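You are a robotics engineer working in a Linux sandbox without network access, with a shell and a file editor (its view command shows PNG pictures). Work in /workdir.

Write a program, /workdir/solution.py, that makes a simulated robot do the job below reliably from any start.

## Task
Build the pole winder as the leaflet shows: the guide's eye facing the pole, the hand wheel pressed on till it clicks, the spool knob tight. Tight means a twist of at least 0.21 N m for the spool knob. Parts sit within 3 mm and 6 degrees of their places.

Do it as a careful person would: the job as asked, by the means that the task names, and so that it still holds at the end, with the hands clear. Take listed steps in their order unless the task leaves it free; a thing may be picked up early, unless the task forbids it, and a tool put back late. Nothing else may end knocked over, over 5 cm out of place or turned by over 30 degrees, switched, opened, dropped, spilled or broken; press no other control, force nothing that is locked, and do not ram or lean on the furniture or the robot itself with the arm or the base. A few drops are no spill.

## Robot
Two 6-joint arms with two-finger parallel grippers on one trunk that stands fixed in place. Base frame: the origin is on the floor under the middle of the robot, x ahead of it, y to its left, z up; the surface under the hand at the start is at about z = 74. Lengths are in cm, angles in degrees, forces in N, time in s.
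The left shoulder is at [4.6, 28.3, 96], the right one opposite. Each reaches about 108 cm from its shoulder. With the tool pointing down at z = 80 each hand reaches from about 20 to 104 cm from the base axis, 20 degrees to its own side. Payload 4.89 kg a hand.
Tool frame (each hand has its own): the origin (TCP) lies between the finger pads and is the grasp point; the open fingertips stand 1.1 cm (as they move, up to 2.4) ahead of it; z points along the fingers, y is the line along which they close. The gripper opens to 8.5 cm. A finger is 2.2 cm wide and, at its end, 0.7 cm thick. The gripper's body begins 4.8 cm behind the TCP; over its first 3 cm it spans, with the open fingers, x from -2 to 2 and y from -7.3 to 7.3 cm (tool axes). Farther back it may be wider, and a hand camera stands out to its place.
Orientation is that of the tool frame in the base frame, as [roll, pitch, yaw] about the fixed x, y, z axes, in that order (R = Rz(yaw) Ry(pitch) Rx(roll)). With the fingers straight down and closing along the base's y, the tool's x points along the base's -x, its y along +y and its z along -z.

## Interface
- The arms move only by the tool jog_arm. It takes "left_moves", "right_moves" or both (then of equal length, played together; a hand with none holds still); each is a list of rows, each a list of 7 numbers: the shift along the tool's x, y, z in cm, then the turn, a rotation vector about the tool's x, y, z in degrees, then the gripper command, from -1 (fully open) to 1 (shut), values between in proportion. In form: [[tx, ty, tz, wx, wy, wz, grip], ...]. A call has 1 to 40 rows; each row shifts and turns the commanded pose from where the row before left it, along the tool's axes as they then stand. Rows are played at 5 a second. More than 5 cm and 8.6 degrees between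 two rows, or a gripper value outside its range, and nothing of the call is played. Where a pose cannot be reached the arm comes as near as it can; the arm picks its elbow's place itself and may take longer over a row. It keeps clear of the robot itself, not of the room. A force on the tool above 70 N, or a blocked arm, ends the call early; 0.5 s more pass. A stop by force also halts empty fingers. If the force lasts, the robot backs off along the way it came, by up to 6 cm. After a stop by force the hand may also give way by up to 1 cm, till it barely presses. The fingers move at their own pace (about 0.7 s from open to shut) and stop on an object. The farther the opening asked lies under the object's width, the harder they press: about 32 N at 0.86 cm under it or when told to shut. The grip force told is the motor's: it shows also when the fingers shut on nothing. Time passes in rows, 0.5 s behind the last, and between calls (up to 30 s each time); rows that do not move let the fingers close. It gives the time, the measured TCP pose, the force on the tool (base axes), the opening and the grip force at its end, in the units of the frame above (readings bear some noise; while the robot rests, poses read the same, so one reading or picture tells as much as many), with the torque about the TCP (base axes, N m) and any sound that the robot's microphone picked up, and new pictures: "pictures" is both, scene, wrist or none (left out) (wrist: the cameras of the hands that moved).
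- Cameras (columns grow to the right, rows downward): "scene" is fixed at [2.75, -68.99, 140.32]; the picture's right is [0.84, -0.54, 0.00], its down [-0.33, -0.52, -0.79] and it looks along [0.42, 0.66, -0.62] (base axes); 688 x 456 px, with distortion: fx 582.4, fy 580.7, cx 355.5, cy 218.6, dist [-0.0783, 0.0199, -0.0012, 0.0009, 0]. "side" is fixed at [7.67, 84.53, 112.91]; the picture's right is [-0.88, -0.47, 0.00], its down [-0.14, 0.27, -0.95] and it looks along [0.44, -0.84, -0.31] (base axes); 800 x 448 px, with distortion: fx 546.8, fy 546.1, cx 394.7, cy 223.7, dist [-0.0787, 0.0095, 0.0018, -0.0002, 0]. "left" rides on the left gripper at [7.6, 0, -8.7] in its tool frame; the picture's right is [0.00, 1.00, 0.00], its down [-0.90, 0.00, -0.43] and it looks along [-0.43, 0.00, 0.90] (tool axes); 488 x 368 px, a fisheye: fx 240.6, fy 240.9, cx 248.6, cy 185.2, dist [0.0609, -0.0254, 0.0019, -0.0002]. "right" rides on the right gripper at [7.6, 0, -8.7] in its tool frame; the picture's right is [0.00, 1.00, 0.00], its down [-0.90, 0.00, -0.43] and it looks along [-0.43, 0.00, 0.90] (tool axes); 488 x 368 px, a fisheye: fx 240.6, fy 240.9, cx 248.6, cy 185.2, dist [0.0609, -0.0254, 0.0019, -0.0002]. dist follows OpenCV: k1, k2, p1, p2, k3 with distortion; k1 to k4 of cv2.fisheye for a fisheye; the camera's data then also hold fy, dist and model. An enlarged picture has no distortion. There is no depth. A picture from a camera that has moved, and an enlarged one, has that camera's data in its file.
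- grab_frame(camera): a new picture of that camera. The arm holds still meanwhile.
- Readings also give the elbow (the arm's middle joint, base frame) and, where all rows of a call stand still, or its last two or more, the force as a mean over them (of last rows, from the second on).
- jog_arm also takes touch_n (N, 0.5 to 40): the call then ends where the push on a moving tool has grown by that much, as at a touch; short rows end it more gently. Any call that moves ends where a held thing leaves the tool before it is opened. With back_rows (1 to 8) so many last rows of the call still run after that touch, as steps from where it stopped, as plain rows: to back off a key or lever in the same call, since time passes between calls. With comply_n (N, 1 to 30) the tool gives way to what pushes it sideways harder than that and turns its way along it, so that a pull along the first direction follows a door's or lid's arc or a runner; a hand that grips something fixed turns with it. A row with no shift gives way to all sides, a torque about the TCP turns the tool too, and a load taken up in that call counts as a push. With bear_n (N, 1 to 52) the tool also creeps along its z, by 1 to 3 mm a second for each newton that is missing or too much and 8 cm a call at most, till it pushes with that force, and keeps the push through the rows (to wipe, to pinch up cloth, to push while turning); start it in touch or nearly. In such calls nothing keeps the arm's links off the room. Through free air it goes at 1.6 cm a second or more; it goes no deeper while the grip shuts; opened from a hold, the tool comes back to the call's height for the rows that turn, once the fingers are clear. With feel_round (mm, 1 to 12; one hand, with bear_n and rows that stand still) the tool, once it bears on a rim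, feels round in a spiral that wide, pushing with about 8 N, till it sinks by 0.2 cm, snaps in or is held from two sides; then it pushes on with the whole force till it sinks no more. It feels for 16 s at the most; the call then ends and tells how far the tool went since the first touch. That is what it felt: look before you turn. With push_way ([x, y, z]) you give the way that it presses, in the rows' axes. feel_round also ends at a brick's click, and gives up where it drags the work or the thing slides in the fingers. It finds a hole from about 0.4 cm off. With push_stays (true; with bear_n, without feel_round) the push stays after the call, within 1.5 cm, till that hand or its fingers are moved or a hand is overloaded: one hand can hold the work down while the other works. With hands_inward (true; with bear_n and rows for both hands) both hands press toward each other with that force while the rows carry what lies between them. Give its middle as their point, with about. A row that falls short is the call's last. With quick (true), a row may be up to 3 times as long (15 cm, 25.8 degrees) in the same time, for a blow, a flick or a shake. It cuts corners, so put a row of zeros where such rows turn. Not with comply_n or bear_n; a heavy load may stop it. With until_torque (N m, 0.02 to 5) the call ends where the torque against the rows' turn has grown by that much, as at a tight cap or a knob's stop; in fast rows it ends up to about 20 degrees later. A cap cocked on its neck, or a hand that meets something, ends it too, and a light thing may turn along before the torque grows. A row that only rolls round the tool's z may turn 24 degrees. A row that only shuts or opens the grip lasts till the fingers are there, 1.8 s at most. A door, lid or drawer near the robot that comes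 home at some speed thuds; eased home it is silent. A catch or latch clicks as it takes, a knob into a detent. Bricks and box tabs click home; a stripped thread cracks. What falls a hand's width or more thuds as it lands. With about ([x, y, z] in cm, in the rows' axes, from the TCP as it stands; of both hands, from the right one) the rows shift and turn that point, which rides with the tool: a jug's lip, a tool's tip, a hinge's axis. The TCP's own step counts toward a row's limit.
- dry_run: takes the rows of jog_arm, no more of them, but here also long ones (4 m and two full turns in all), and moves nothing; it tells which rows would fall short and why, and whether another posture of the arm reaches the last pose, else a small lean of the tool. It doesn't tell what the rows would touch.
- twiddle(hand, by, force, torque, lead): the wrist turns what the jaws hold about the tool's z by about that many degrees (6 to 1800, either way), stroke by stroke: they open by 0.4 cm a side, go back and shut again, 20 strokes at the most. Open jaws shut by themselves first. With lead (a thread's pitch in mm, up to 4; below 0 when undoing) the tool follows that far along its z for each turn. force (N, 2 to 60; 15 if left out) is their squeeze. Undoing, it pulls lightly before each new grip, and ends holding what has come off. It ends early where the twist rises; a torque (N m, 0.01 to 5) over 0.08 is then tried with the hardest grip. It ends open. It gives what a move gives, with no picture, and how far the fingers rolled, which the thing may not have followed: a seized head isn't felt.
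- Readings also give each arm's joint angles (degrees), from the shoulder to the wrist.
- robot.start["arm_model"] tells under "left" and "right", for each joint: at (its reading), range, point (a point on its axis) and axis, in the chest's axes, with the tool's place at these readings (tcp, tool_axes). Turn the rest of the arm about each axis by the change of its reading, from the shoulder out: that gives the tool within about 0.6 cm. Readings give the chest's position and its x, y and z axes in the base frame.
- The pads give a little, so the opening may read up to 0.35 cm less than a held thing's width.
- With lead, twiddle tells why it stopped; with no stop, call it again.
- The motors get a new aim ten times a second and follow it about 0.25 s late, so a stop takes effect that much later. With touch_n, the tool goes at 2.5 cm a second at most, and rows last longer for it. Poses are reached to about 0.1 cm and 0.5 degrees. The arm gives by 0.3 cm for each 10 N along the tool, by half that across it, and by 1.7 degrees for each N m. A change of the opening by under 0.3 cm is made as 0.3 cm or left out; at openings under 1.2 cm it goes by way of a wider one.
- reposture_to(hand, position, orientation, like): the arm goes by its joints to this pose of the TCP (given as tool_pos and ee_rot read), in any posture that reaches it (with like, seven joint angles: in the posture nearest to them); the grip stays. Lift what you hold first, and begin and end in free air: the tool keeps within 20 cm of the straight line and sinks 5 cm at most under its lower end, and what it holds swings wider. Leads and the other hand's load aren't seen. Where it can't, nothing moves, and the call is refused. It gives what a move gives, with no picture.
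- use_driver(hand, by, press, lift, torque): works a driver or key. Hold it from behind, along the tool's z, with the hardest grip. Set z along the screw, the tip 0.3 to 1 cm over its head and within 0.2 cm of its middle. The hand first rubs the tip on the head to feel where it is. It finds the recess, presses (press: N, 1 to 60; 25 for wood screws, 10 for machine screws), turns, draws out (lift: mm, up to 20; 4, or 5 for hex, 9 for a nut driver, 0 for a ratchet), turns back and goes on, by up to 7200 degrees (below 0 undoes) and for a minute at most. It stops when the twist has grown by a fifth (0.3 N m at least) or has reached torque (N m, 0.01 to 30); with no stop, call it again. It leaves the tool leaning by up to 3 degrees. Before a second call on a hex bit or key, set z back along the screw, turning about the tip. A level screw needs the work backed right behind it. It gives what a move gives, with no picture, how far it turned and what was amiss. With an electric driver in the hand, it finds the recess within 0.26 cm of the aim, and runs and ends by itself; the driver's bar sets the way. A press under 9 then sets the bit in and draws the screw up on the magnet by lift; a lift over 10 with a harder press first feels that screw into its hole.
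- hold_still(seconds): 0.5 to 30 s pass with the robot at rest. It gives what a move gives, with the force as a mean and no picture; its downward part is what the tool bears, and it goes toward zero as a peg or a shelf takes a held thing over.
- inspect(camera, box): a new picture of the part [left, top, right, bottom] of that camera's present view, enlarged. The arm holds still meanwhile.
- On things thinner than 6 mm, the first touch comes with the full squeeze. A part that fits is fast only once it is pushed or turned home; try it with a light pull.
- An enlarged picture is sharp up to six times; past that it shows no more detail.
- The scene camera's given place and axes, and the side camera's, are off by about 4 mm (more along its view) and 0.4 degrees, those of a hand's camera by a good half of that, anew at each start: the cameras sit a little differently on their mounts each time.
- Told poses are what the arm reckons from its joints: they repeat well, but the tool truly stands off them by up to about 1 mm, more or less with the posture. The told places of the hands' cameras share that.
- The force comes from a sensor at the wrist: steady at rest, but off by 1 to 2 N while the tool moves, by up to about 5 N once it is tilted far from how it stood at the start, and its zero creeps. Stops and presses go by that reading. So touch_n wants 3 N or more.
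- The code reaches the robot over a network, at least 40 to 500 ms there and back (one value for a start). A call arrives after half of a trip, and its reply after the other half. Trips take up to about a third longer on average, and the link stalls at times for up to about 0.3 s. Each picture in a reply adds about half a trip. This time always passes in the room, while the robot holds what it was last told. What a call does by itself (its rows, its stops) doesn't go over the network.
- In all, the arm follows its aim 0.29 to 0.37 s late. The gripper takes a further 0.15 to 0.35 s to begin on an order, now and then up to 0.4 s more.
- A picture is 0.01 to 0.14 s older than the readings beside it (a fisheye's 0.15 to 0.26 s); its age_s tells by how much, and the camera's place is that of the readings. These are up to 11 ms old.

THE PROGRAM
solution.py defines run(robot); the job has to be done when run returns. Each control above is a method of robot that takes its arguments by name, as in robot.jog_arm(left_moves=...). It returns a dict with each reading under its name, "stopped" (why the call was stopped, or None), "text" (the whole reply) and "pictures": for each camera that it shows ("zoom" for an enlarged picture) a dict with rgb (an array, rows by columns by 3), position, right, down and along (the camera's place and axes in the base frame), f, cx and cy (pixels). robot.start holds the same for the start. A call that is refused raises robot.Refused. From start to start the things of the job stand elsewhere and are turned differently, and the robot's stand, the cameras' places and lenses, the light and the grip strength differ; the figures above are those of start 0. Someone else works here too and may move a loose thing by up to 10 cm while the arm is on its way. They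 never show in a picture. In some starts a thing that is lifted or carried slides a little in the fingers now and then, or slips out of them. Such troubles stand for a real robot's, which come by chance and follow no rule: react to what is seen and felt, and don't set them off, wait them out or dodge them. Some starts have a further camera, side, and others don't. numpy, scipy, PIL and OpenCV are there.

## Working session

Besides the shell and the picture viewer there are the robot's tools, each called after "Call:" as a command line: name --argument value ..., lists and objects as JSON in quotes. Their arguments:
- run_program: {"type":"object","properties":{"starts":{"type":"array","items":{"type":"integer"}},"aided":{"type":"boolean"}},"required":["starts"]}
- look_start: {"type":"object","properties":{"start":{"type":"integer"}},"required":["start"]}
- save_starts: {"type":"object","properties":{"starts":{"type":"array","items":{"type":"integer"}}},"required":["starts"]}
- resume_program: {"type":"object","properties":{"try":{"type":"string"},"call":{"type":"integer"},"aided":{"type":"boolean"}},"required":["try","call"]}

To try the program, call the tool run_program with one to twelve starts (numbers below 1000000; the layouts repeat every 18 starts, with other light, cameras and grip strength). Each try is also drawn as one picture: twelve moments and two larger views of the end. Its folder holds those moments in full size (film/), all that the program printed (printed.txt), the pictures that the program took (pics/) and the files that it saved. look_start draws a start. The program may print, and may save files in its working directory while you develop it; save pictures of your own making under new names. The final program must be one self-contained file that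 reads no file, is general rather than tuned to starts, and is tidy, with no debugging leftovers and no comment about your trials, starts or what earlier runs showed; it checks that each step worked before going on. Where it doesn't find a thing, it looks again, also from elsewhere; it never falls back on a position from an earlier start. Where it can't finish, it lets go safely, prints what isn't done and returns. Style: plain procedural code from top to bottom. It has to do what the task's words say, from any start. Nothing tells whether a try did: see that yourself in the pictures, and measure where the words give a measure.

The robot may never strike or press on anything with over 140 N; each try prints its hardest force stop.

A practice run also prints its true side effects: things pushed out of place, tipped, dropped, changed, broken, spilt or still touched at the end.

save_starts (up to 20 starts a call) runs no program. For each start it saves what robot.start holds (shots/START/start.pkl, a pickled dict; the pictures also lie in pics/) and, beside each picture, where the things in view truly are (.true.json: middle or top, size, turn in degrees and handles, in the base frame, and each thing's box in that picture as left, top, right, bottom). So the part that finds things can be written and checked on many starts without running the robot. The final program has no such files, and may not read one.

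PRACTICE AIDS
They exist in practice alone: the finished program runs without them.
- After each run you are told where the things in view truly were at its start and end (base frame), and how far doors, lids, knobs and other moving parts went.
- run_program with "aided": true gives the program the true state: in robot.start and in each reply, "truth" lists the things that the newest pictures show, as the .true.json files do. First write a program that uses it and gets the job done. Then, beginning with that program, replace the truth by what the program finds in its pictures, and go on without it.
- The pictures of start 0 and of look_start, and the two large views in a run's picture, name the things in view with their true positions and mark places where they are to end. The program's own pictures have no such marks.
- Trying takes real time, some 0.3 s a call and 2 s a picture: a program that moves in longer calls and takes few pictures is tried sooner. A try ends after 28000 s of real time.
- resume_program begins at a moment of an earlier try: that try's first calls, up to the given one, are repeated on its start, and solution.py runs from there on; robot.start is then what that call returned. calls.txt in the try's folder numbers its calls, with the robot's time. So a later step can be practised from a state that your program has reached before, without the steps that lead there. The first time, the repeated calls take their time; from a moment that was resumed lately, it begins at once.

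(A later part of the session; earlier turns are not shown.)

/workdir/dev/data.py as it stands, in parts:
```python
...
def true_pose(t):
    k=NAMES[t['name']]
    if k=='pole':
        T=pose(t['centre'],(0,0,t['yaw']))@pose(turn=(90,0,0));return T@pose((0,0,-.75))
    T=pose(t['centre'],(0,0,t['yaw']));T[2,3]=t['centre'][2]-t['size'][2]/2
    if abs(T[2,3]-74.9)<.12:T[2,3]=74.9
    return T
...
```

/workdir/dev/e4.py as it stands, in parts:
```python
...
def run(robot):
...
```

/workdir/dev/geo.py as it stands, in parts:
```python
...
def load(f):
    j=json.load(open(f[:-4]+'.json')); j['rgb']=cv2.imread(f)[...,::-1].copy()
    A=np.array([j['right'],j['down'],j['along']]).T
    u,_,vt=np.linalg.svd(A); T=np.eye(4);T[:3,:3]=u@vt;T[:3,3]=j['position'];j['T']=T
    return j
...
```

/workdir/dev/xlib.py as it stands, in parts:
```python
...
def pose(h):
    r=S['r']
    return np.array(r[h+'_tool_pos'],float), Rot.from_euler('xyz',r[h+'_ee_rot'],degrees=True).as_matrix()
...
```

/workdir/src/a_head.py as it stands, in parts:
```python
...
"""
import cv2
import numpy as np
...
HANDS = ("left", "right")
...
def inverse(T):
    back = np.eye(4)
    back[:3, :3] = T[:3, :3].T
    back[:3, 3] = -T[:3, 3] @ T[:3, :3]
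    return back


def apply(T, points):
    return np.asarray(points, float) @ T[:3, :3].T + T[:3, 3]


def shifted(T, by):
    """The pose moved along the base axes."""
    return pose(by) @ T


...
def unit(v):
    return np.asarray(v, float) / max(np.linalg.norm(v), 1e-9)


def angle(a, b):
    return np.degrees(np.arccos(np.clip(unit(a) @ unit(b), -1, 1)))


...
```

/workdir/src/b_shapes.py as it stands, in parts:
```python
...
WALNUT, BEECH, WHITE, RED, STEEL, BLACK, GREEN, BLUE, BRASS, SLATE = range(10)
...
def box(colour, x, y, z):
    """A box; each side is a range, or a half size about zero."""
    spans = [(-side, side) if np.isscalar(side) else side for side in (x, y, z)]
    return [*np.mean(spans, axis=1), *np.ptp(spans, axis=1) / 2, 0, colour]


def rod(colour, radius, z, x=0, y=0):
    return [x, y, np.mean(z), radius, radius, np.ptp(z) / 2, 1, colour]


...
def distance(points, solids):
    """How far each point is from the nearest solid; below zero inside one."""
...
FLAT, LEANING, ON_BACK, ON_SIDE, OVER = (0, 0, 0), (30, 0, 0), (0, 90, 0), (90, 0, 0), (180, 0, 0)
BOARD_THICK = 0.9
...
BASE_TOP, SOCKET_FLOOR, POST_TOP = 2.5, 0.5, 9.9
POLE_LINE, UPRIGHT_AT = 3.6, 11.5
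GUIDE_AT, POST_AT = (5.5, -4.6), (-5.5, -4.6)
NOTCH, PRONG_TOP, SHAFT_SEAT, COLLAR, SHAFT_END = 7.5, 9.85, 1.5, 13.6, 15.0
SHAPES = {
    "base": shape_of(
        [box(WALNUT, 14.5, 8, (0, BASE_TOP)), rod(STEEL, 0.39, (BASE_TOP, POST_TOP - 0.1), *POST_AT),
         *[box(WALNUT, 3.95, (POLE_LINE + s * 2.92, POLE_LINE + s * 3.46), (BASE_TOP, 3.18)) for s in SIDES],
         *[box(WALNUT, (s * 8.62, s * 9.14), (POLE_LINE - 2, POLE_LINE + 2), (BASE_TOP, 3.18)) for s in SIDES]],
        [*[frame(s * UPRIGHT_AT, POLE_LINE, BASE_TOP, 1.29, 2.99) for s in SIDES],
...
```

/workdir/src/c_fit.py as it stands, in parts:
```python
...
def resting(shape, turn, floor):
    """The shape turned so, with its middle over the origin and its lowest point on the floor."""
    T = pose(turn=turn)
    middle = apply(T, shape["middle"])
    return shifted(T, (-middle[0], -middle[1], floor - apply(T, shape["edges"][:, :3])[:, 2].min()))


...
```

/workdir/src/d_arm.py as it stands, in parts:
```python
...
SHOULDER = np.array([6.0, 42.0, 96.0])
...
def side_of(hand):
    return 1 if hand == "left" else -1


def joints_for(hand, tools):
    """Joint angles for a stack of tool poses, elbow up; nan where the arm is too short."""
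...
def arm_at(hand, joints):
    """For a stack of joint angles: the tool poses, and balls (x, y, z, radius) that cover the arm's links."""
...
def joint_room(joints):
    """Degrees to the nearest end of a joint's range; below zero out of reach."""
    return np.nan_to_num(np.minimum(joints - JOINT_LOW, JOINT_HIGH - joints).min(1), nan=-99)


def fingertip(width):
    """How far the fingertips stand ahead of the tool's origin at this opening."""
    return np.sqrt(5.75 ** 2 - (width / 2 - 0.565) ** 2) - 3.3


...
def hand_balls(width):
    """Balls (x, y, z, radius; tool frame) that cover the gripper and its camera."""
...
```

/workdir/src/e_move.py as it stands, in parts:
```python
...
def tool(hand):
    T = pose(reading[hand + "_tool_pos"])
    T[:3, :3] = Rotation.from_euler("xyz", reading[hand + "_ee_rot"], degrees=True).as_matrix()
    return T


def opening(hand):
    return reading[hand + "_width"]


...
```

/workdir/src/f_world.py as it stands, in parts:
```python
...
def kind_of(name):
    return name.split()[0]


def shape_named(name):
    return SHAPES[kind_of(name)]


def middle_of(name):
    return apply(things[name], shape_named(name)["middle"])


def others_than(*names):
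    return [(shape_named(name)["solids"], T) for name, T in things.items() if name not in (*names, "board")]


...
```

View /tmp/m.png

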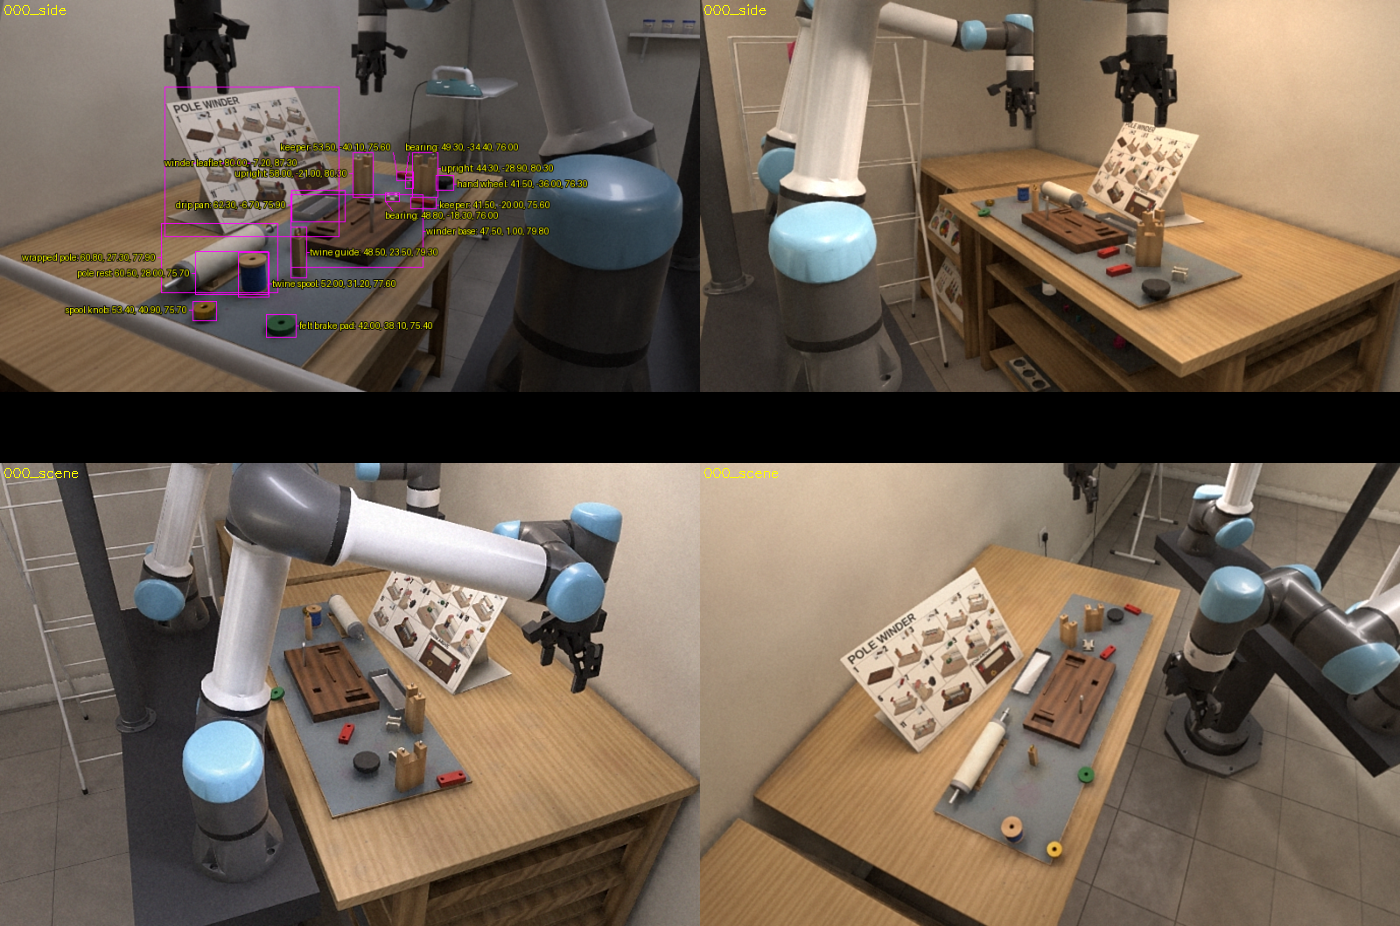

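```bash
cd /workdir && cat > dev/layouts.py <<'E'
import json,glob
def layout(s):
    d={}
    for f in glob.glob(f'shots/{s}/pics/*.true.json')+glob.glob(f'shots/{s}/*.true.json'):
        j=json.load(open(f)); j=j if isinstance(j,list) else j.get('things',j)
        for t in j:d[(t['name'],tuple(t['centre']))]=t
    return list(d.values())
E
python - <<'E'
for f in 'src/a_head src/b_shapes dev/data dev/layouts'.split(): exec(open(f'{f}.py').read())
np.set_printoptions(precision=1,suppress=True,linewidth=200)
print([ (t['name'],t['size'],t['yaw']) for t in layout(0) if t['name'] in('winder leaflet','pole rest','winder board','wrapped pole')])
import pickle
T3=pickle.load(open('runs/008_start3/survey.pkl','rb'))[1]
for s in range(18):
    L=layout(s) if s!=3 else T3
    g=lambda n:[t for t in L if NAMES[t['name']]==n]
    if not g('board') or not g('leaflet'):print(s,[t['name'] for t in L]);continue
    b=g('board')[0];B=pose(b['centre'],(0,0,b['yaw']))
    if B[0,1]<0:B=B@pose(turn=(0,0,180))
    l=g('leaflet')[0];ba=g('base')[0];p=g('pan')[0];po=g('pole')[0]
    r=lambda t:np.r_[apply(inverse(B),t['centre'])[:2],(t['yaw']-b['yaw']+90)%180-90]
    print(s,np.r_[b['centre'][:2],b['yaw']],'leaf',r(l),'base',r(ba),'pan',r(p),'pole',r(po),'rest',r(g('rest')[0]) if g('rest') else None)
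E
```

```text
[('wrapped pole', [5.0, 5.0, 28.5], 0.0), ('pole rest', [15.0, 6.4, 1.7], -90.0), ('winder leaflet', [42.0, 19.3, 26.5], -96.0)]
0 ['winder base', 'drip pan', 'upright', 'bearing', 'keeper', 'upright', 'bearing', 'keeper', 'wrapped pole', 'felt brake pad', 'twine spool', 'twine guide', 'hand wheel', 'spool knob', 'pole rest', 'winder leaflet']
1 ['winder base', 'drip pan', 'upright', 'bearing', 'keeper', 'upright', 'bearing', 'keeper', 'wrapped pole', 'felt brake pad', 'twine spool', 'twine guide', 'hand wheel', 'spool knob', 'winder board', 'pole rest']
2 ['winder base', 'drip pan', 'upright', 'bearing', 'keeper', 'upright', 'bearing', 'keeper', 'wrapped pole', 'felt brake pad', 'twine spool', 'twine guide', 'hand wheel', 'spool knob', 'pole rest', 'winder board']
3 [  79.6    1.7 -135. ] leaf [ -8.8  31.7 -14. ] base [-0.  -2.4  0. ] pan [ 3.5 11.5  0. ] pole [-26.2  11.  -90. ] rest [-27.   10.6   0. ]
4 ['winder base', 'drip pan', 'upright', 'bearing', 'keeper', 'upright', 'bearing', 'keeper', 'wrapped pole', 'felt brake pad', 'twine spool', 'twine guide', 'hand wheel', 'spool knob', 'pole rest', 'winder leaflet']
5 ['winder base', 'drip pan', 'upright', 'bearing', 'keeper', 'upright', 'bearing', 'keeper', 'wrapped pole', 'felt brake pad', 'twine spool', 'twine guide', 'hand wheel', 'spool knob', 'winder leaflet', 'pole rest']
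6 ['winder base', 'drip pan', 'upright', 'bearing', 'keeper', 'upright', 'bearing', 'keeper', 'wrapped pole', 'felt brake pad', 'twine spool', 'twine guide', 'hand wheel', 'spool knob', 'pole rest', 'winder board']
7 ['winder base', 'drip pan', 'upright', 'bearing', 'keeper', 'upright', 'bearing', 'keeper', 'wrapped pole', 'felt brake pad', 'twine spool', 'twine guide', 'hand wheel', 'spool knob', 'pole rest', 'winder board']
8 [ 45.   12.5 -89. ] leaf [ 3.8 33.8  5. ] base [-0.  -2.5  0. ] pan [ 3.5 11.4  0. ] pole [-26.2  10.8 -90. ] rest None
9 ['winder base', 'drip pan', 'upright', 'bearing', 'keeper', 'upright', 'bearing', 'keeper', 'wrapped pole', 'felt brake pad', 'twine spool', 'twine guide', 'hand wheel', 'spool knob', 'pole rest', 'winder leaflet']
10 ['winder base', 'drip pan', 'upright', 'bearing', 'keeper', 'upright', 'bearing', 'keeper', 'wrapped pole', 'felt brake pad', 'twine spool', 'twine guide', 'hand wheel', 'spool knob', 'pole rest', 'winder board']
11 ['winder base', 'drip pan', 'upright', 'bearing', 'keeper', 'upright', 'bearing', 'keeper', 'wrapped pole', 'felt brake pad', 'twine spool', 'twine guide', 'hand wheel', 'spool knob', 'pole rest', 'winder leaflet']
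12 ['winder base', 'drip pan', 'upright', 'bearing', 'keeper', 'upright', 'bearing', 'keeper', 'wrapped pole', 'felt brake pad', 'twine spool', 'twine guide', 'hand wheel', 'spool knob', 'pole rest', 'winder leaflet']
13 ['winder base', 'drip pan', 'upright', 'bearing', 'keeper', 'upright', 'bearing', 'keeper', 'wrapped pole', 'felt brake pad', 'twine spool', 'twine guide', 'hand wheel', 'spool knob', 'winder board', 'pole rest']
14 ['winder base', 'drip pan', 'upright', 'bearing', 'keeper', 'upright', 'bearing', 'keeper', 'wrapped pole', 'felt brake pad', 'twine spool', 'twine guide', 'hand wheel', 'spool knob', 'winder board', 'pole rest']
15 ['winder base', 'drip pan', 'upright', 'bearing', 'keeper', 'upright', 'bearing', 'keeper', 'wrapped pole', 'felt brake pad', 'twine spool', 'twine guide', 'hand wheel', 'spool knob', 'pole rest', 'winder leaflet']
16 [ 40.   10.1 -92. ] leaf [-12.1  30.8  -6. ] base [-4.8 -2.   0. ] pan [ 3.4 11.5  0. ] pole [-26.4  10.7 -90. ] rest None
17 ['winder base', 'drip pan', 'upright', 'bearing', 'keeper', 'upright', 'bearing', 'keeper', 'wrapped pole', 'felt brake pad', 'twine spool', 'twine guide', 'hand wheel', 'spool knob', 'pole rest', 'winder board']
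```

```bash
cd /workdir && cat >> dev/layouts.py <<'E'
import pickle,os
def full_layout(s):
    if os.path.exists(f'dev/lay/{s}.pkl'):return pickle.load(open(f'dev/lay/{s}.pkl','rb'))
    L=layout(s)
    for f in glob.glob('runs/00[89]*/survey.pkl'):
        if int(f.split('start')[1].split('/')[0])%18==s:L=pickle.load(open(f,'rb'))[1]
    g=lambda n:[t for t in L if NAMES[t['name']]==n]
    p=g('pan')[0];P=pose(p['centre'],(0,0,p['yaw']))
    if P[0,1]<0:P=P@pose(turn=(0,0,180))
    if not g('board'):L.append(dict(name='winder board',centre=[*apply(P,(-3.5,-11.5,0))[:2],74.45],size=[86,30,.9],yaw=np.degrees(np.arctan2(P[1,0],P[0,0]))))
    os.makedirs('dev/lay',exist_ok=True);pickle.dump(L,open(f'dev/lay/{s}.pkl','wb'));return L
E
python - <<'E'
for f in 'src/a_head src/b_shapes dev/data dev/layouts'.split(): exec(open(f'{f}.py').read())
np.set_printoptions(precision=1,suppress=True,linewidth=200)
for s in range(18):
    L=full_layout(s)
    g=lambda n:[t for t in L if NAMES[t['name']]==n]
    b=g('board')[0];B=pose(b['centre'],(0,0,b['yaw']))
    if B[0,1]<0:B=B@pose(turn=(0,0,180))
    r=lambda n:np.r_[apply(inverse(B),g(n)[0]['centre'])[:2],(g(n)[0]['yaw']-b['yaw']+90)%180-90] if g(n) else None
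    l=r('leaflet')
    print(s,len(L),np.r_[b['centre'][:2],b['yaw']],'leaf',l,'' if l is None else 'corner %.1f'%(l[1]-9.65*np.cos(np.radians(l[2]))-21*abs(np.sin(np.radians(l[2])))),'base',r('base'),'pan',r('pan'),'pole',r('pole'),'rest',r('rest'))
E
```

```text
0 17 [ 50.6  -3.8 -87. ] leaf [ 4.9 29.1 -9. ] corner 16.3 base [-5.  -2.9 -3. ] pan [ 3.5 11.5  0. ] pole [-30.5  11.8  87. ] rest [-31.2  11.5  -3. ]
1 17 [ 75.   6. -90.] leaf [-11.8  32.  -10. ] corner 18.8 base [ 0.  -2.5  0. ] pan [ 3.5 11.5  0. ] pole [-26.3  10.8 -90. ] rest [-27.   10.5   0. ]
2 17 [ 50.2   1.2 -90. ] leaf [ 5.8 32.2  4. ] corner 21.1 base [-1.  -3.2 -3. ] pan [ 3.6 11.5  0. ] pole [-26.2  10.9 -90. ] rest [-26.9  10.6   0. ]
3 17 [  79.6    1.7 -135. ] leaf [ -8.8  31.7 -14. ] corner 17.2 base [-0.  -2.4  0. ] pan [ 3.5 11.5  0. ] pole [-26.2  11.  -90. ] rest [-27.   10.6   0. ]
4 17 [ 50.5  11.6 -90. ] leaf [  6.7  32.7 -16. ] corner 17.6 base [ 0.1 -2.6  0. ] pan [ 3.5 11.5  0. ] pole [-26.2  10.6 -90. ] rest [-26.9  10.3   0. ]
5 17 [ 40.    6.3 -91. ] leaf [-8.3 30.5 10. ] corner 17.3 base [-0.1 -2.5  0. ] pan [ 9.6 10.4  2. ] pole [-26.3  10.7 -90. ] rest [-27.1  10.4   0. ]
6 16 [ 45.  11. -90.] leaf None  base [-0.  -2.5  0. ] pan [ 3.5 11.5  0. ] pole [-26.3  10.8 -90. ] rest [-27.   10.5   0. ]
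7 17 [ 40.  11. -90.] leaf [ 8.9 33.2  3. ] corner 22.5 base [ 0.  -2.5  0. ] pan [ 3.5 11.5  0. ] pole [-26.3  10.8 -90. ] rest [-27.   10.5   0. ]
8 16 [ 45.   12.5 -89. ] leaf [ 3.8 33.8  5. ] corner 22.4 base [-0.  -2.5  0. ] pan [ 3.5 11.4  0. ] pole [-26.2  10.8 -90. ] rest None
9 17 [ 45.   1. -90.] leaf [ 5.2 32.8 -4. ] corner 21.7 base [-0.  -2.5  0. ] pan [ 3.5 11.5  0. ] pole [-26.3  10.8 -90. ] rest [-27.   10.5   0. ]
10 17 [ 55.3  -2.8 -92. ] leaf [-0.5 32.  -4. ] corner 20.9 base [-0.  -2.5  0. ] pan [ 3.4 11.5  0. ] pole [-26.3  10.7 -90. ] rest [-27.1  10.4   0. ]
11 17 [ 50.5  17.2 -91. ] leaf [ 1.1 33.2  2. ] corner 22.8 base [ 0.1 -2.6  0. ] pan [ 3.5 11.5  0. ] pole [-26.2  10.7 -90. ] rest [-27.   10.4   0. ]
12 17 [ 55.   6. -90.] leaf [-10.5  30.   -9. ] corner 17.2 base [-3.  -5.7 -5. ] pan [ 3.5 11.5  0. ] pole [-26.3  10.8 -90. ] rest [-27.   10.5   0. ]
13 17 [ 54.5   1.7 -89. ] leaf [13.3 31.3 -3. ] corner 20.5 base [-0.  -2.5  0. ] pan [ 9.9 12.3 14. ] pole [-26.2  11.1 -90. ] rest [-26.9  10.7   0. ]
14 17 [ 55.  11. -90.] leaf [-6.2 29.   4. ] corner 17.9 base [ 0.  -2.5  0. ] pan [ 3.5 11.5  0. ] pole [-26.3  10.8 -90. ] rest [-27.   10.5   0. ]
15 17 [ 50.  11. -90.] leaf [-6.1 32.5 12. ] corner 18.7 base [ 0.4 -6.5 23. ] pan [ 3.5 11.5  0. ] pole [-26.3  10.8 -90. ] rest [-27.   10.5   0. ]
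16 17 [ 40.   10.1 -92. ] leaf [-12.1  30.8  -6. ] corner 19.0 base [-4.8 -2.   0. ] pan [ 3.4 11.5  0. ] pole [-26.4  10.7 -90. ] rest [-27.1  10.4   0. ]
17 17 [ 50.   1. -90.] leaf [ 1.  34.3 17. ] corner 18.9 base [  2.2  -8.8 -13. ] pan [  0.1  12.1 -16. ] pole [-26.3  10.8 -90. ] rest [-27.   10.5   0. ]
```

```bash
cd /workdir && cat > src/g_plan.py <<'E'
# ---------------------------------------------------------------- keeping clear of things

TOUCHING = 100.0


def other_hand(hand):
    return HANDS[1 - HANDS.index(hand)]


def balls_at(hand, joints, carried):
    """For a stack of joint angles: balls that cover the arm and these balls that ride with the tool."""
    tools, arm = arm_at(hand, joints)
    riding = np.tile(carried, (len(tools), 1, 1))
    riding[..., :3] = carried[:, :3] @ tools[:, :3, :3].transpose(0, 2, 1) + tools[:, None, :3, 3]
    return np.concatenate([arm, riding], axis=1)


def carried_by(hand):
    """Balls in the tool frame that cover the gripper as it is now and what it holds."""
    balls = hand_balls(opening(hand))
    if hand in held:
        shape = shape_named(held[hand]["name"])
        points = apply(held[hand]["seat"], np.vstack([shape["skin"][::2, :3], shape["edges"][::4, :3]]))
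        balls = np.vstack([balls, np.column_stack([points, np.zeros(len(points))])])
    return balls


def arm_solids(hand):
    balls = balls_at(hand, joints_for(hand, tool(hand)[None]), hand_balls(opening(hand)))[0]
    return np.array([rod(BLACK, r, (z - r, z + r), x, y) for x, y, z, r in balls if r > 1.2])


def obstacles(*skipped):
    """The table, the robot's stand, the things, and a wall as near behind the board as the leaflet can lean."""
    table = level["board"] - BOARD_THICK
    room = [box(SLATE, 300, 300, (0, table)), box(BLACK, (-20, 19), 62, (0, 82))]
    if "board" not in things:
        return [(np.array(room + [box(SLATE, (35, 300), 300, (0, table + 26))]), np.eye(4))]
    wall = np.array([box(WHITE, 38, (0, 30), (-12, 0))]), things["board"] @ pose((0, 16, -BOARD_THICK), 62 * X)
    return [(np.array(room), np.eye(4)), wall, (SHAPES["board"]["solids"], things["board"]), *others_than(*skipped)]


def crowding(balls, about, berth=0.3):
    """For a stack of sets of balls: a cost that grows as they come near the obstacles about them."""
    flat = balls.reshape(-1, 4)
    wanted = berth + 0.5 * flat[:, 3]
    cost = np.zeros(len(balls))
    for solids, T in about:
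        local = apply(inverse(T), flat[:, :3])
        low, high = (solids[:, :3] - solids[:, 3:6]).min(0), (solids[:, :3] + solids[:, 3:6]).max(0)
        near = np.maximum(low - local, local - high).max(1) < flat[:, 3] + wanted
        room, each = distance(local[near], solids) - flat[near, 3], np.zeros(len(flat))
        each[near] = np.maximum(1 - room / wanted[near], 0) ** 2 + TOUCHING * (room < 0.05 + 0.12 * flat[near, 3])
        cost += each.reshape(balls.shape[:2]).max(1)
    return cost


def pose_costs(hand, tools, carried, about, berth=0.3):
    """For a stack of tool poses: how awkward each is for the arm; infinite if out of reach or touching something."""
    joints = joints_for(hand, tools)
    room = joint_room(joints)
    cost = np.where(room > 0, np.maximum(1 - room / 20, 0) ** 2, np.inf)
    if (room > 0).any():
        cost[room > 0] += crowding(balls_at(hand, joints[room > 0], carried), about, berth)
    return np.where(cost < TOUCHING, cost, np.inf)


def route(hand, goal):
    """Tool poses that lead to the goal, by even turns of the joints and as high as need be; None if none do."""
    tools = np.array([tool(hand), goal])
    ends = joints_for(hand, tools)
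    if np.isnan(ends).any() or joint_room(ends)[1] < 0:
        return None
    about = obstacles() + [(arm_solids(other_hand(hand)), np.eye(4))]
    out = np.linalg.norm(tools[:, :2, 3] - SHOULDER[:2] * [1, side_of(hand)], axis=1)
    routes = []
    for height in level["board"] + np.array([0, 16, 21, 27, 34, 42]):
        raised = ends - np.degrees(np.maximum(height - tools[:, 2, 3], 0) / out)[:, None] * [0, 1, 0, 1, 0, 0]
        stops = [ends[0], *raised, ends[1]]
        joints = np.vstack([np.linspace(a, b, int(np.abs((b - a) / [1, 1, 1, 2, 2, 4]).max() / 1.2) + 2)[1:]
                            for a, b in zip(stops, stops[1:])])
        cost = crowding(balls_at(hand, joints, carried_by(hand)), about, 2.5)
        if np.all(cost[np.argmax(cost < TOUCHING):] < TOUCHING):
            routes.append((cost.sum() + 0.06 * len(joints), len(routes), joints))
    return arm_at(hand, min(routes)[2])[0] if routes else None


# ---------------------------------------------------------------- choosing how to take and bring a part

# The lines along which the fingers may close on a part, the best first: a point, a direction and the width there.
GRIP_LINES = {
    "upright": [((0, 0, 8.0), Y, 5.6), ((0, 0, 6.8), X, 2.2)],
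    "pan": [((x, 0, 1.5), Y, 5.6) for x in (0, 4, -4)],
    "bearing": [((0, 0, 1.0), X, 2.94)],
    "pole": [((0, 0, z), Y, 5.0) for z in (0.2, -3)],
    "keeper": [((0, 0, 0.8), Y, 5.6), ((0, 0, 0.8), X, 2.2)],
    "wheel": [((0, 0, 2.25), Y, 5.56)],
    "pad": [((0, 0, 0.75), Y, 4.0)],
    "spool": [((0, 0, 4.4), Y, 4.4)],
    "knob": [((0, 0, 1.15), Y, 3.14)],
    "guide": [((0, 0, 6.2), Y, 1.6)],
}
SLACK, HOVER = 1.2, 9.0


def grips_of(kind):
    """The ways to hold a part: tool poses in its own frame, with the width and a cost for each."""
    shape = SHAPES[kind]
    if "grips" not in shape:
        grips = []
        for rank, (point, across, width) in enumerate(GRIP_LINES[kind]):
            for y, swing, depth in product((across, -across), range(0, 360, 15), (0.55, 1.0, 1.6)):
                z = apply(pose(turn=swing * across), -Z if across @ Z == 0 else X)
                T = pose(point + (depth - fingertip(width)) * z)
                T[:3, :3] = np.column_stack([np.cross(y, z), y, z])
                if crowding(hand_balls(width + 0.4)[None], [(shape["solids"], inverse(T))])[0] < TOUCHING:
                    grips.append((T, width, 0.7 * rank + 0.6 * (1.6 - depth)))
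        shape["grips"] = [np.array(column) for column in zip(*grips)]
    return shape["grips"]


def likenesses(kind):
    """The turns that leave a part as it was."""
    shape = SHAPES[kind]
    turns = [pose(turn=yaw * Z) for yaw in range(0, 360, shape["spin"] or 15)]
    if kind in ("keeper", "pad", "spool"):
        turns += [T @ pose(2 * shape["middle"], OVER) for T in turns]
    return np.array(turns)


def access(hand, kind, T, about, way=Z):
    """For each grip on a part at T that comes and goes along way: the least cost, and the likeness that gives it."""
    grips, widths, _ = grips_of(kind)
    turns = likenesses(kind)
    tools = (T @ turns)[:, None] @ grips
    tilt = np.degrees(np.arccos(np.clip(-tools[..., 2, 2], -1, 1)))
    cost = np.where(tilt < 66, (tilt / 35) ** 2, np.inf)
    for width in set(widths):
        for back, out in ((0, 0), (2, 0), (4.5, 0), (HOVER, 0), (0, 0.01), (0, 3), (0, 7)):
            able = np.isfinite(cost) & (widths == width)
            fingers = hand_balls(width + (0.1 if out else SLACK))
            cost[able] += pose_costs(hand, shifted(tools[able] @ pose(-back * Z), out * way), fingers, about) / 2
    able = np.isfinite(cost)
    sight = np.linspace((7.6, 0, -8.7, 0), (1.5, 0, 2, 0), 12)
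    if able.any():
        cost[able] += crowding(balls_at(hand, joints_for(hand, tools[able]), sight)[:, -12:], about).clip(max=1.5)
    return cost.min(0), turns[cost.argmin(0)]


def best_carry(kind, takes, puts, straight=False):
    """The best hand and grip that suit both ends of a carry, given each hand's access there; None if none do."""
    grips, widths, costs = grips_of(kind)
    costs = np.where(straight & (grips[:, 2, 2] > -0.99), np.inf, costs)
    totals = {hand: costs + takes[hand][0] + puts[hand][0] + 0.1 * (hand == "left") for hand in puts}
    hand = min(totals, key=lambda hand: totals[hand].min())
    k = totals[hand].argmin()
    if np.isinf(totals[hand][k]):
        return None
    return dict(hand=hand, width=widths[k], cost=totals[hand][k], grip=grips[k], take=takes[hand][1][k],
                put=puts[hand][1][k])


def spare_places(name, near):
    """Poses in which a part could stand on a free spot of the board, the likeliest to serve first."""
    shape = shape_named(name)
    spots = apply(things["board"], [(x, y, 1) for x in range(-38, 39, 2) for y in range(-11, 12, 2)])
    room = np.min([distance(apply(inverse(T), spots), solids) for solids, T in others_than(name)], axis=0)
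    merit = np.minimum(room - shape["size"][:2].min() / 2, 5) - 0.08 * np.linalg.norm(spots - near, axis=1)
    for _ in range(6):
        spot = spots[merit.argmax()]
        merit[np.linalg.norm(spots - spot, axis=1) < 7] = -np.inf
        for turn in shape["usual"][:1] + shape["fallen"]:
            for yaw in (0, 90, 45, 135)[:1 if shape["spin"] == 0 and turn in (FLAT, OVER) else 4]:
                T = pose((*spot[:2], 0), yaw * Z) @ resting(shape, turn, level["board"])
                skin_balls = np.column_stack([apply(T, shape["skin"][:, :3]), np.full(len(shape["skin"]), 0.6)])
                if crowding(skin_balls[None], others_than(name))[0] < TOUCHING:
                    yield T


def plan_carry(name, goal, way, hands):
    """How to bring a part to its goal; if no grip suits both ends, to a spare place (under "spare") from which one does."""
    kind, about, straight = kind_of(name), obstacles(name), name == "knob"
    takes = {hand: access(hand, kind, things[name], about) for hand in HANDS}
    puts = {hand: access(hand, kind, goal, about, way) for hand in hands}
    direct = best_carry(kind, takes, puts, straight)
    if direct or not all(any(np.isfinite(cost).any() for cost, _ in ends.values()) for ends in (takes, puts)):
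        return direct
    plans = []
    for spare in islice(spare_places(name, (goal[:3, 3] + middle_of(name)) / 2), 40):
        there = {hand: access(hand, kind, spare, about) for hand in HANDS}
        first, second = best_carry(kind, takes, there), best_carry(kind, there, puts, straight)
        if first and second:
            plans.append(dict(first, spare=spare, cost=first["cost"] + second["cost"]))
        if len(plans) == 4:
            break
    return min(plans, key=lambda plan: plan["cost"], default=None)


E
sed -i 's/^import cv2$/from itertools import islice, product\n\nimport cv2/' src/a_head.py
cat > src/i_job.py <<'E'
# ---------------------------------------------------------------- the job

STEPS = ("upright 1", "upright 2", "pan", "bearing 1", "bearing 2", "pole", "keeper 1", "keeper 2",
         "wheel", "pad", "spool", "knob", "guide")


def seat_of(name):
    """The thing that takes a part, the part's pose when it is home, and how far it slides in to get there."""
    kind, number = kind_of(name), name[-1]
    if kind == "pole":
        first, second = (apply(things[f"bearing {k}"], SHAFT_SEAT * Z) for k in (1, 2))
        return "base", pose((first + second) / 2, 90 * np.cross(Z, unit(second - first))), 3.0
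    support, at, depth = {
        "upright": ("base", (UPRIGHT_AT if number == "2" else -UPRIGHT_AT, POLE_LINE, SOCKET_FLOOR), 2.0),
        "pan": ("base", (0, POLE_LINE, BASE_TOP), 0.7),
        "bearing": (f"upright {number}", NOTCH * Z, PRONG_TOP - NOTCH),
        "keeper": (f"upright {number}", PRONG_TOP * Z, 0.95),
        "wheel": ("pole", COLLAR * Z, SHAFT_END - COLLAR),
        "pad": ("base", (*POST_AT, BASE_TOP), POST_TOP - BASE_TOP),
        "spool": ("base", (*POST_AT, 3.47), POST_TOP - 3.47),
        "knob": ("base", (*POST_AT, 8.94), POST_TOP - 8.94),
        "guide": ("base", (*GUIDE_AT, SOCKET_FLOOR), 2.0)}[kind]
    return support, things[support] @ pose(at), depth


E
cat > dev/t_plan.py <<'E'
import time,sys
for f in 'src/a_head src/b_shapes src/c_fit src/d_arm src/e_move src/f_world src/g_plan src/i_job dev/data dev/layouts'.split(): exec(open(f'{f}.py').read().split('\ndef run(')[0])
np.set_printoptions(precision=1,suppress=True,linewidth=200)
def load(s):
    things.clear();L=full_layout(s)
    for t in L:
        k=NAMES[t['name']]
        if k=='leaflet':continue
        T=true_pose(t)
        if k=='board':
            T[2,3]=74.9
            if T[:2,1]@T[:2,3]<0:T=T@pose(turn=180*Z)
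        if k in('pad','knob') and T[2,3]<74.75:
            B=[b for b in L if NAMES[b['name']]=='board'][0];a=pose(turn=B['yaw']*Z)[:3,0];a=a if a[1]<0 else -a
            T=pose(np.array(t['centre']),a*(25 if k=='pad' else 40))@pose(-SHAPES[k]['middle'])
        if k in('upright','bearing','keeper'):k+=' 2' if k+' 1' in things else ' 1'
        things[k]=T
if __name__=='__main__':
  for s in map(int,sys.argv[1:]):
    load(s);t0=time.time();out=f'{s}:'
    for name in STEPS:
        sup,G,depth=seat_of(name);way=G[:3,2] if name=='wheel' else Z
        hands=HANDS if name!='wheel' else ['left' if np.cross(G[:3,3],way)[2]>0 else 'right']
        for k in range(2):
            p=plan_carry(name,G,way,hands)
            if not p:out+=f' {name[:3]} NONE!';break
            E=p.get('spare',G)
            tl=lambda T:angle(T[:3,2],-Z)
            out+=' %s%s %s%.1f'%(name[:3],'*' if 'spare' in p else '',p['hand'][0].upper(),p['cost'])
            a,b=tl(things[name]@p['take']@p['grip']),tl(E@p['put']@p['grip'])
            if a+b>1:out+='/%.0f,%.0f'%(a,b)
            things[name]=E
            if 'spare' not in p:break
        things[name]=G
    print(out,'%.0fs'%(time.time()-t0),flush=True)
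E
(python dev/t_plan.py 0 1 2 3 4 5 6 7 8 > /tmp/a.txt 2>&1 & python dev/t_plan.py 9 10 11 12 13 14 15 16 17 > /tmp/b.txt 2>&1; wait; cat /tmp/a.txt /tmp/b.txt)
```

```text
0: upr R0.0 upr R0.0 pan R0.7 bea R2.2 bea R2.1 pol R0.0 kee R0.8 kee R0.8 whe R3.3/45,45 pad NONE! spo R0.0 kno L0.7 gui R0.0 27s
1: upr R0.4/15,15 upr R0.0 pan L0.9 bea R2.7/15,15 bea R2.1 pol L0.1 kee L1.1 kee R0.8 whe R3.3/45,45 pad NONE! spo L0.1 kno L0.7 gui L0.1 19s
2: upr R0.0 upr R0.0 pan R0.7 bea R2.1 bea R2.1 pol R0.0/0,3 kee R0.8 kee R0.8 whe L3.4/45,45 pad NONE! spo R0.0 kno R0.9 gui R0.0 30s
3: upr L0.3 upr R0.0 pan R0.7 bea L2.7 bea R2.1 pol L2.7/33,15 kee NONE! kee R0.8 whe R3.3/45,45 pad NONE! spo L1.6/30,30 kno* L1.9/15,15 kno L0.7 gui L0.5/15,15 26s
4: upr R0.0 upr R0.0 pan R0.7 bea R2.1 bea R2.1 pol L0.1 kee R0.8 kee R0.8 whe R3.3/45,45 pad NONE! spo R0.4/15,15 kno L0.8 gui R0.0 26s
5: upr R0.0 upr R0.1 pan R1.4 bea R2.1 bea R2.2 pol R0.0 kee R0.8 kee R0.8 whe R3.4/45,47 pad NONE! spo R0.0 kno L1.0 gui R0.0 28s
6: upr R0.0 upr R0.0 pan R0.7 bea R2.1 bea R2.1 pol L0.1 kee R0.8 kee R0.8 whe R3.3/45,45 pad NONE! spo R0.0 kno R0.8 gui R0.0 27s
7: upr R0.0 upr R0.0 pan R0.7 bea R2.1 bea R2.2 pol L0.1 kee R0.8 kee L0.9 whe R3.4/45,45 pad NONE! spo R0.4/15,15 kno L1.1 gui R0.0 21s
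8: upr R0.0 upr R0.0 pan R0.7 bea R2.1 bea R2.1 pol L0.1 kee R0.8 kee R0.8 whe R3.3/45,45 pad NONE! spo L0.5/15,15 kno* R1.7/15,15 kno R0.6 gui R0.0 31s
9: upr R0.0 upr R0.0 pan R0.7 bea R2.1 bea L2.2 pol R0.0 kee L0.9 kee L1.1 whe R3.3/45,45 pad NONE! spo R0.0 kno* R2.0/25,15 kno R0.6 gui R0.0 38s
10: upr R0.0 upr R0.0 pan R0.7 bea R2.2 bea R2.2 pol R0.0/0,2 kee R0.8 kee R0.8 whe R3.3/45,45 pad NONE! spo R0.0 kno R0.6 gui R0.0 30s
11: upr R0.0 upr R0.0 pan R0.7 bea R2.1 bea R2.1 pol L0.1 kee R0.8 kee R0.8 whe R3.3/45,45 pad NONE! spo L0.1 kno L0.8 gui L0.1 20s
12: upr R0.0 upr R0.0 pan R0.7 bea R2.1 bea R2.1 pol L0.1/0,5 kee R0.8 kee R0.8 whe R3.3/45,45 pad NONE! spo R0.0 kno L0.7 gui R0.0 25s
13: upr R0.0 upr R0.0 pan R0.8 bea R2.1 bea R2.1 pol L0.1 kee R0.8 kee R0.8 whe R3.3/45,45 pad NONE! spo R0.0 kno R0.8 gui R0.0 29s
14: upr R0.0 upr R0.0 pan R0.7 bea R2.1 bea R2.1 pol L0.1 kee R0.8 kee R0.8 whe R3.3/45,45 pad NONE! spo L0.1 kno L0.7 gui L0.1 27s
15: upr R0.0 upr R0.0 pan R0.7 bea R2.1 bea R2.1 pol L0.1/0,7 kee R0.8 kee R0.9 whe R3.3/45,45 pad NONE! spo L0.5/15,15 kno L0.9 gui R0.0 25s
16: upr R0.0 upr R0.0 pan R0.7 bea R2.1 bea R2.1 pol L0.1/0,2 kee R0.8 kee L1.1 whe L3.8/45,47 pad NONE! spo L0.5/15,15 kno* R2.4/10,30 kno R0.6 gui L1.7/15,15 30s
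17: upr R0.0 upr R0.0 pan R0.8 bea R2.1 bea R2.1 pol L0.4/15,2 kee R0.8 kee R0.8 whe L3.4/45,45 pad NONE! spo R0.0 kno R0.6 gui R0.0 15s
```

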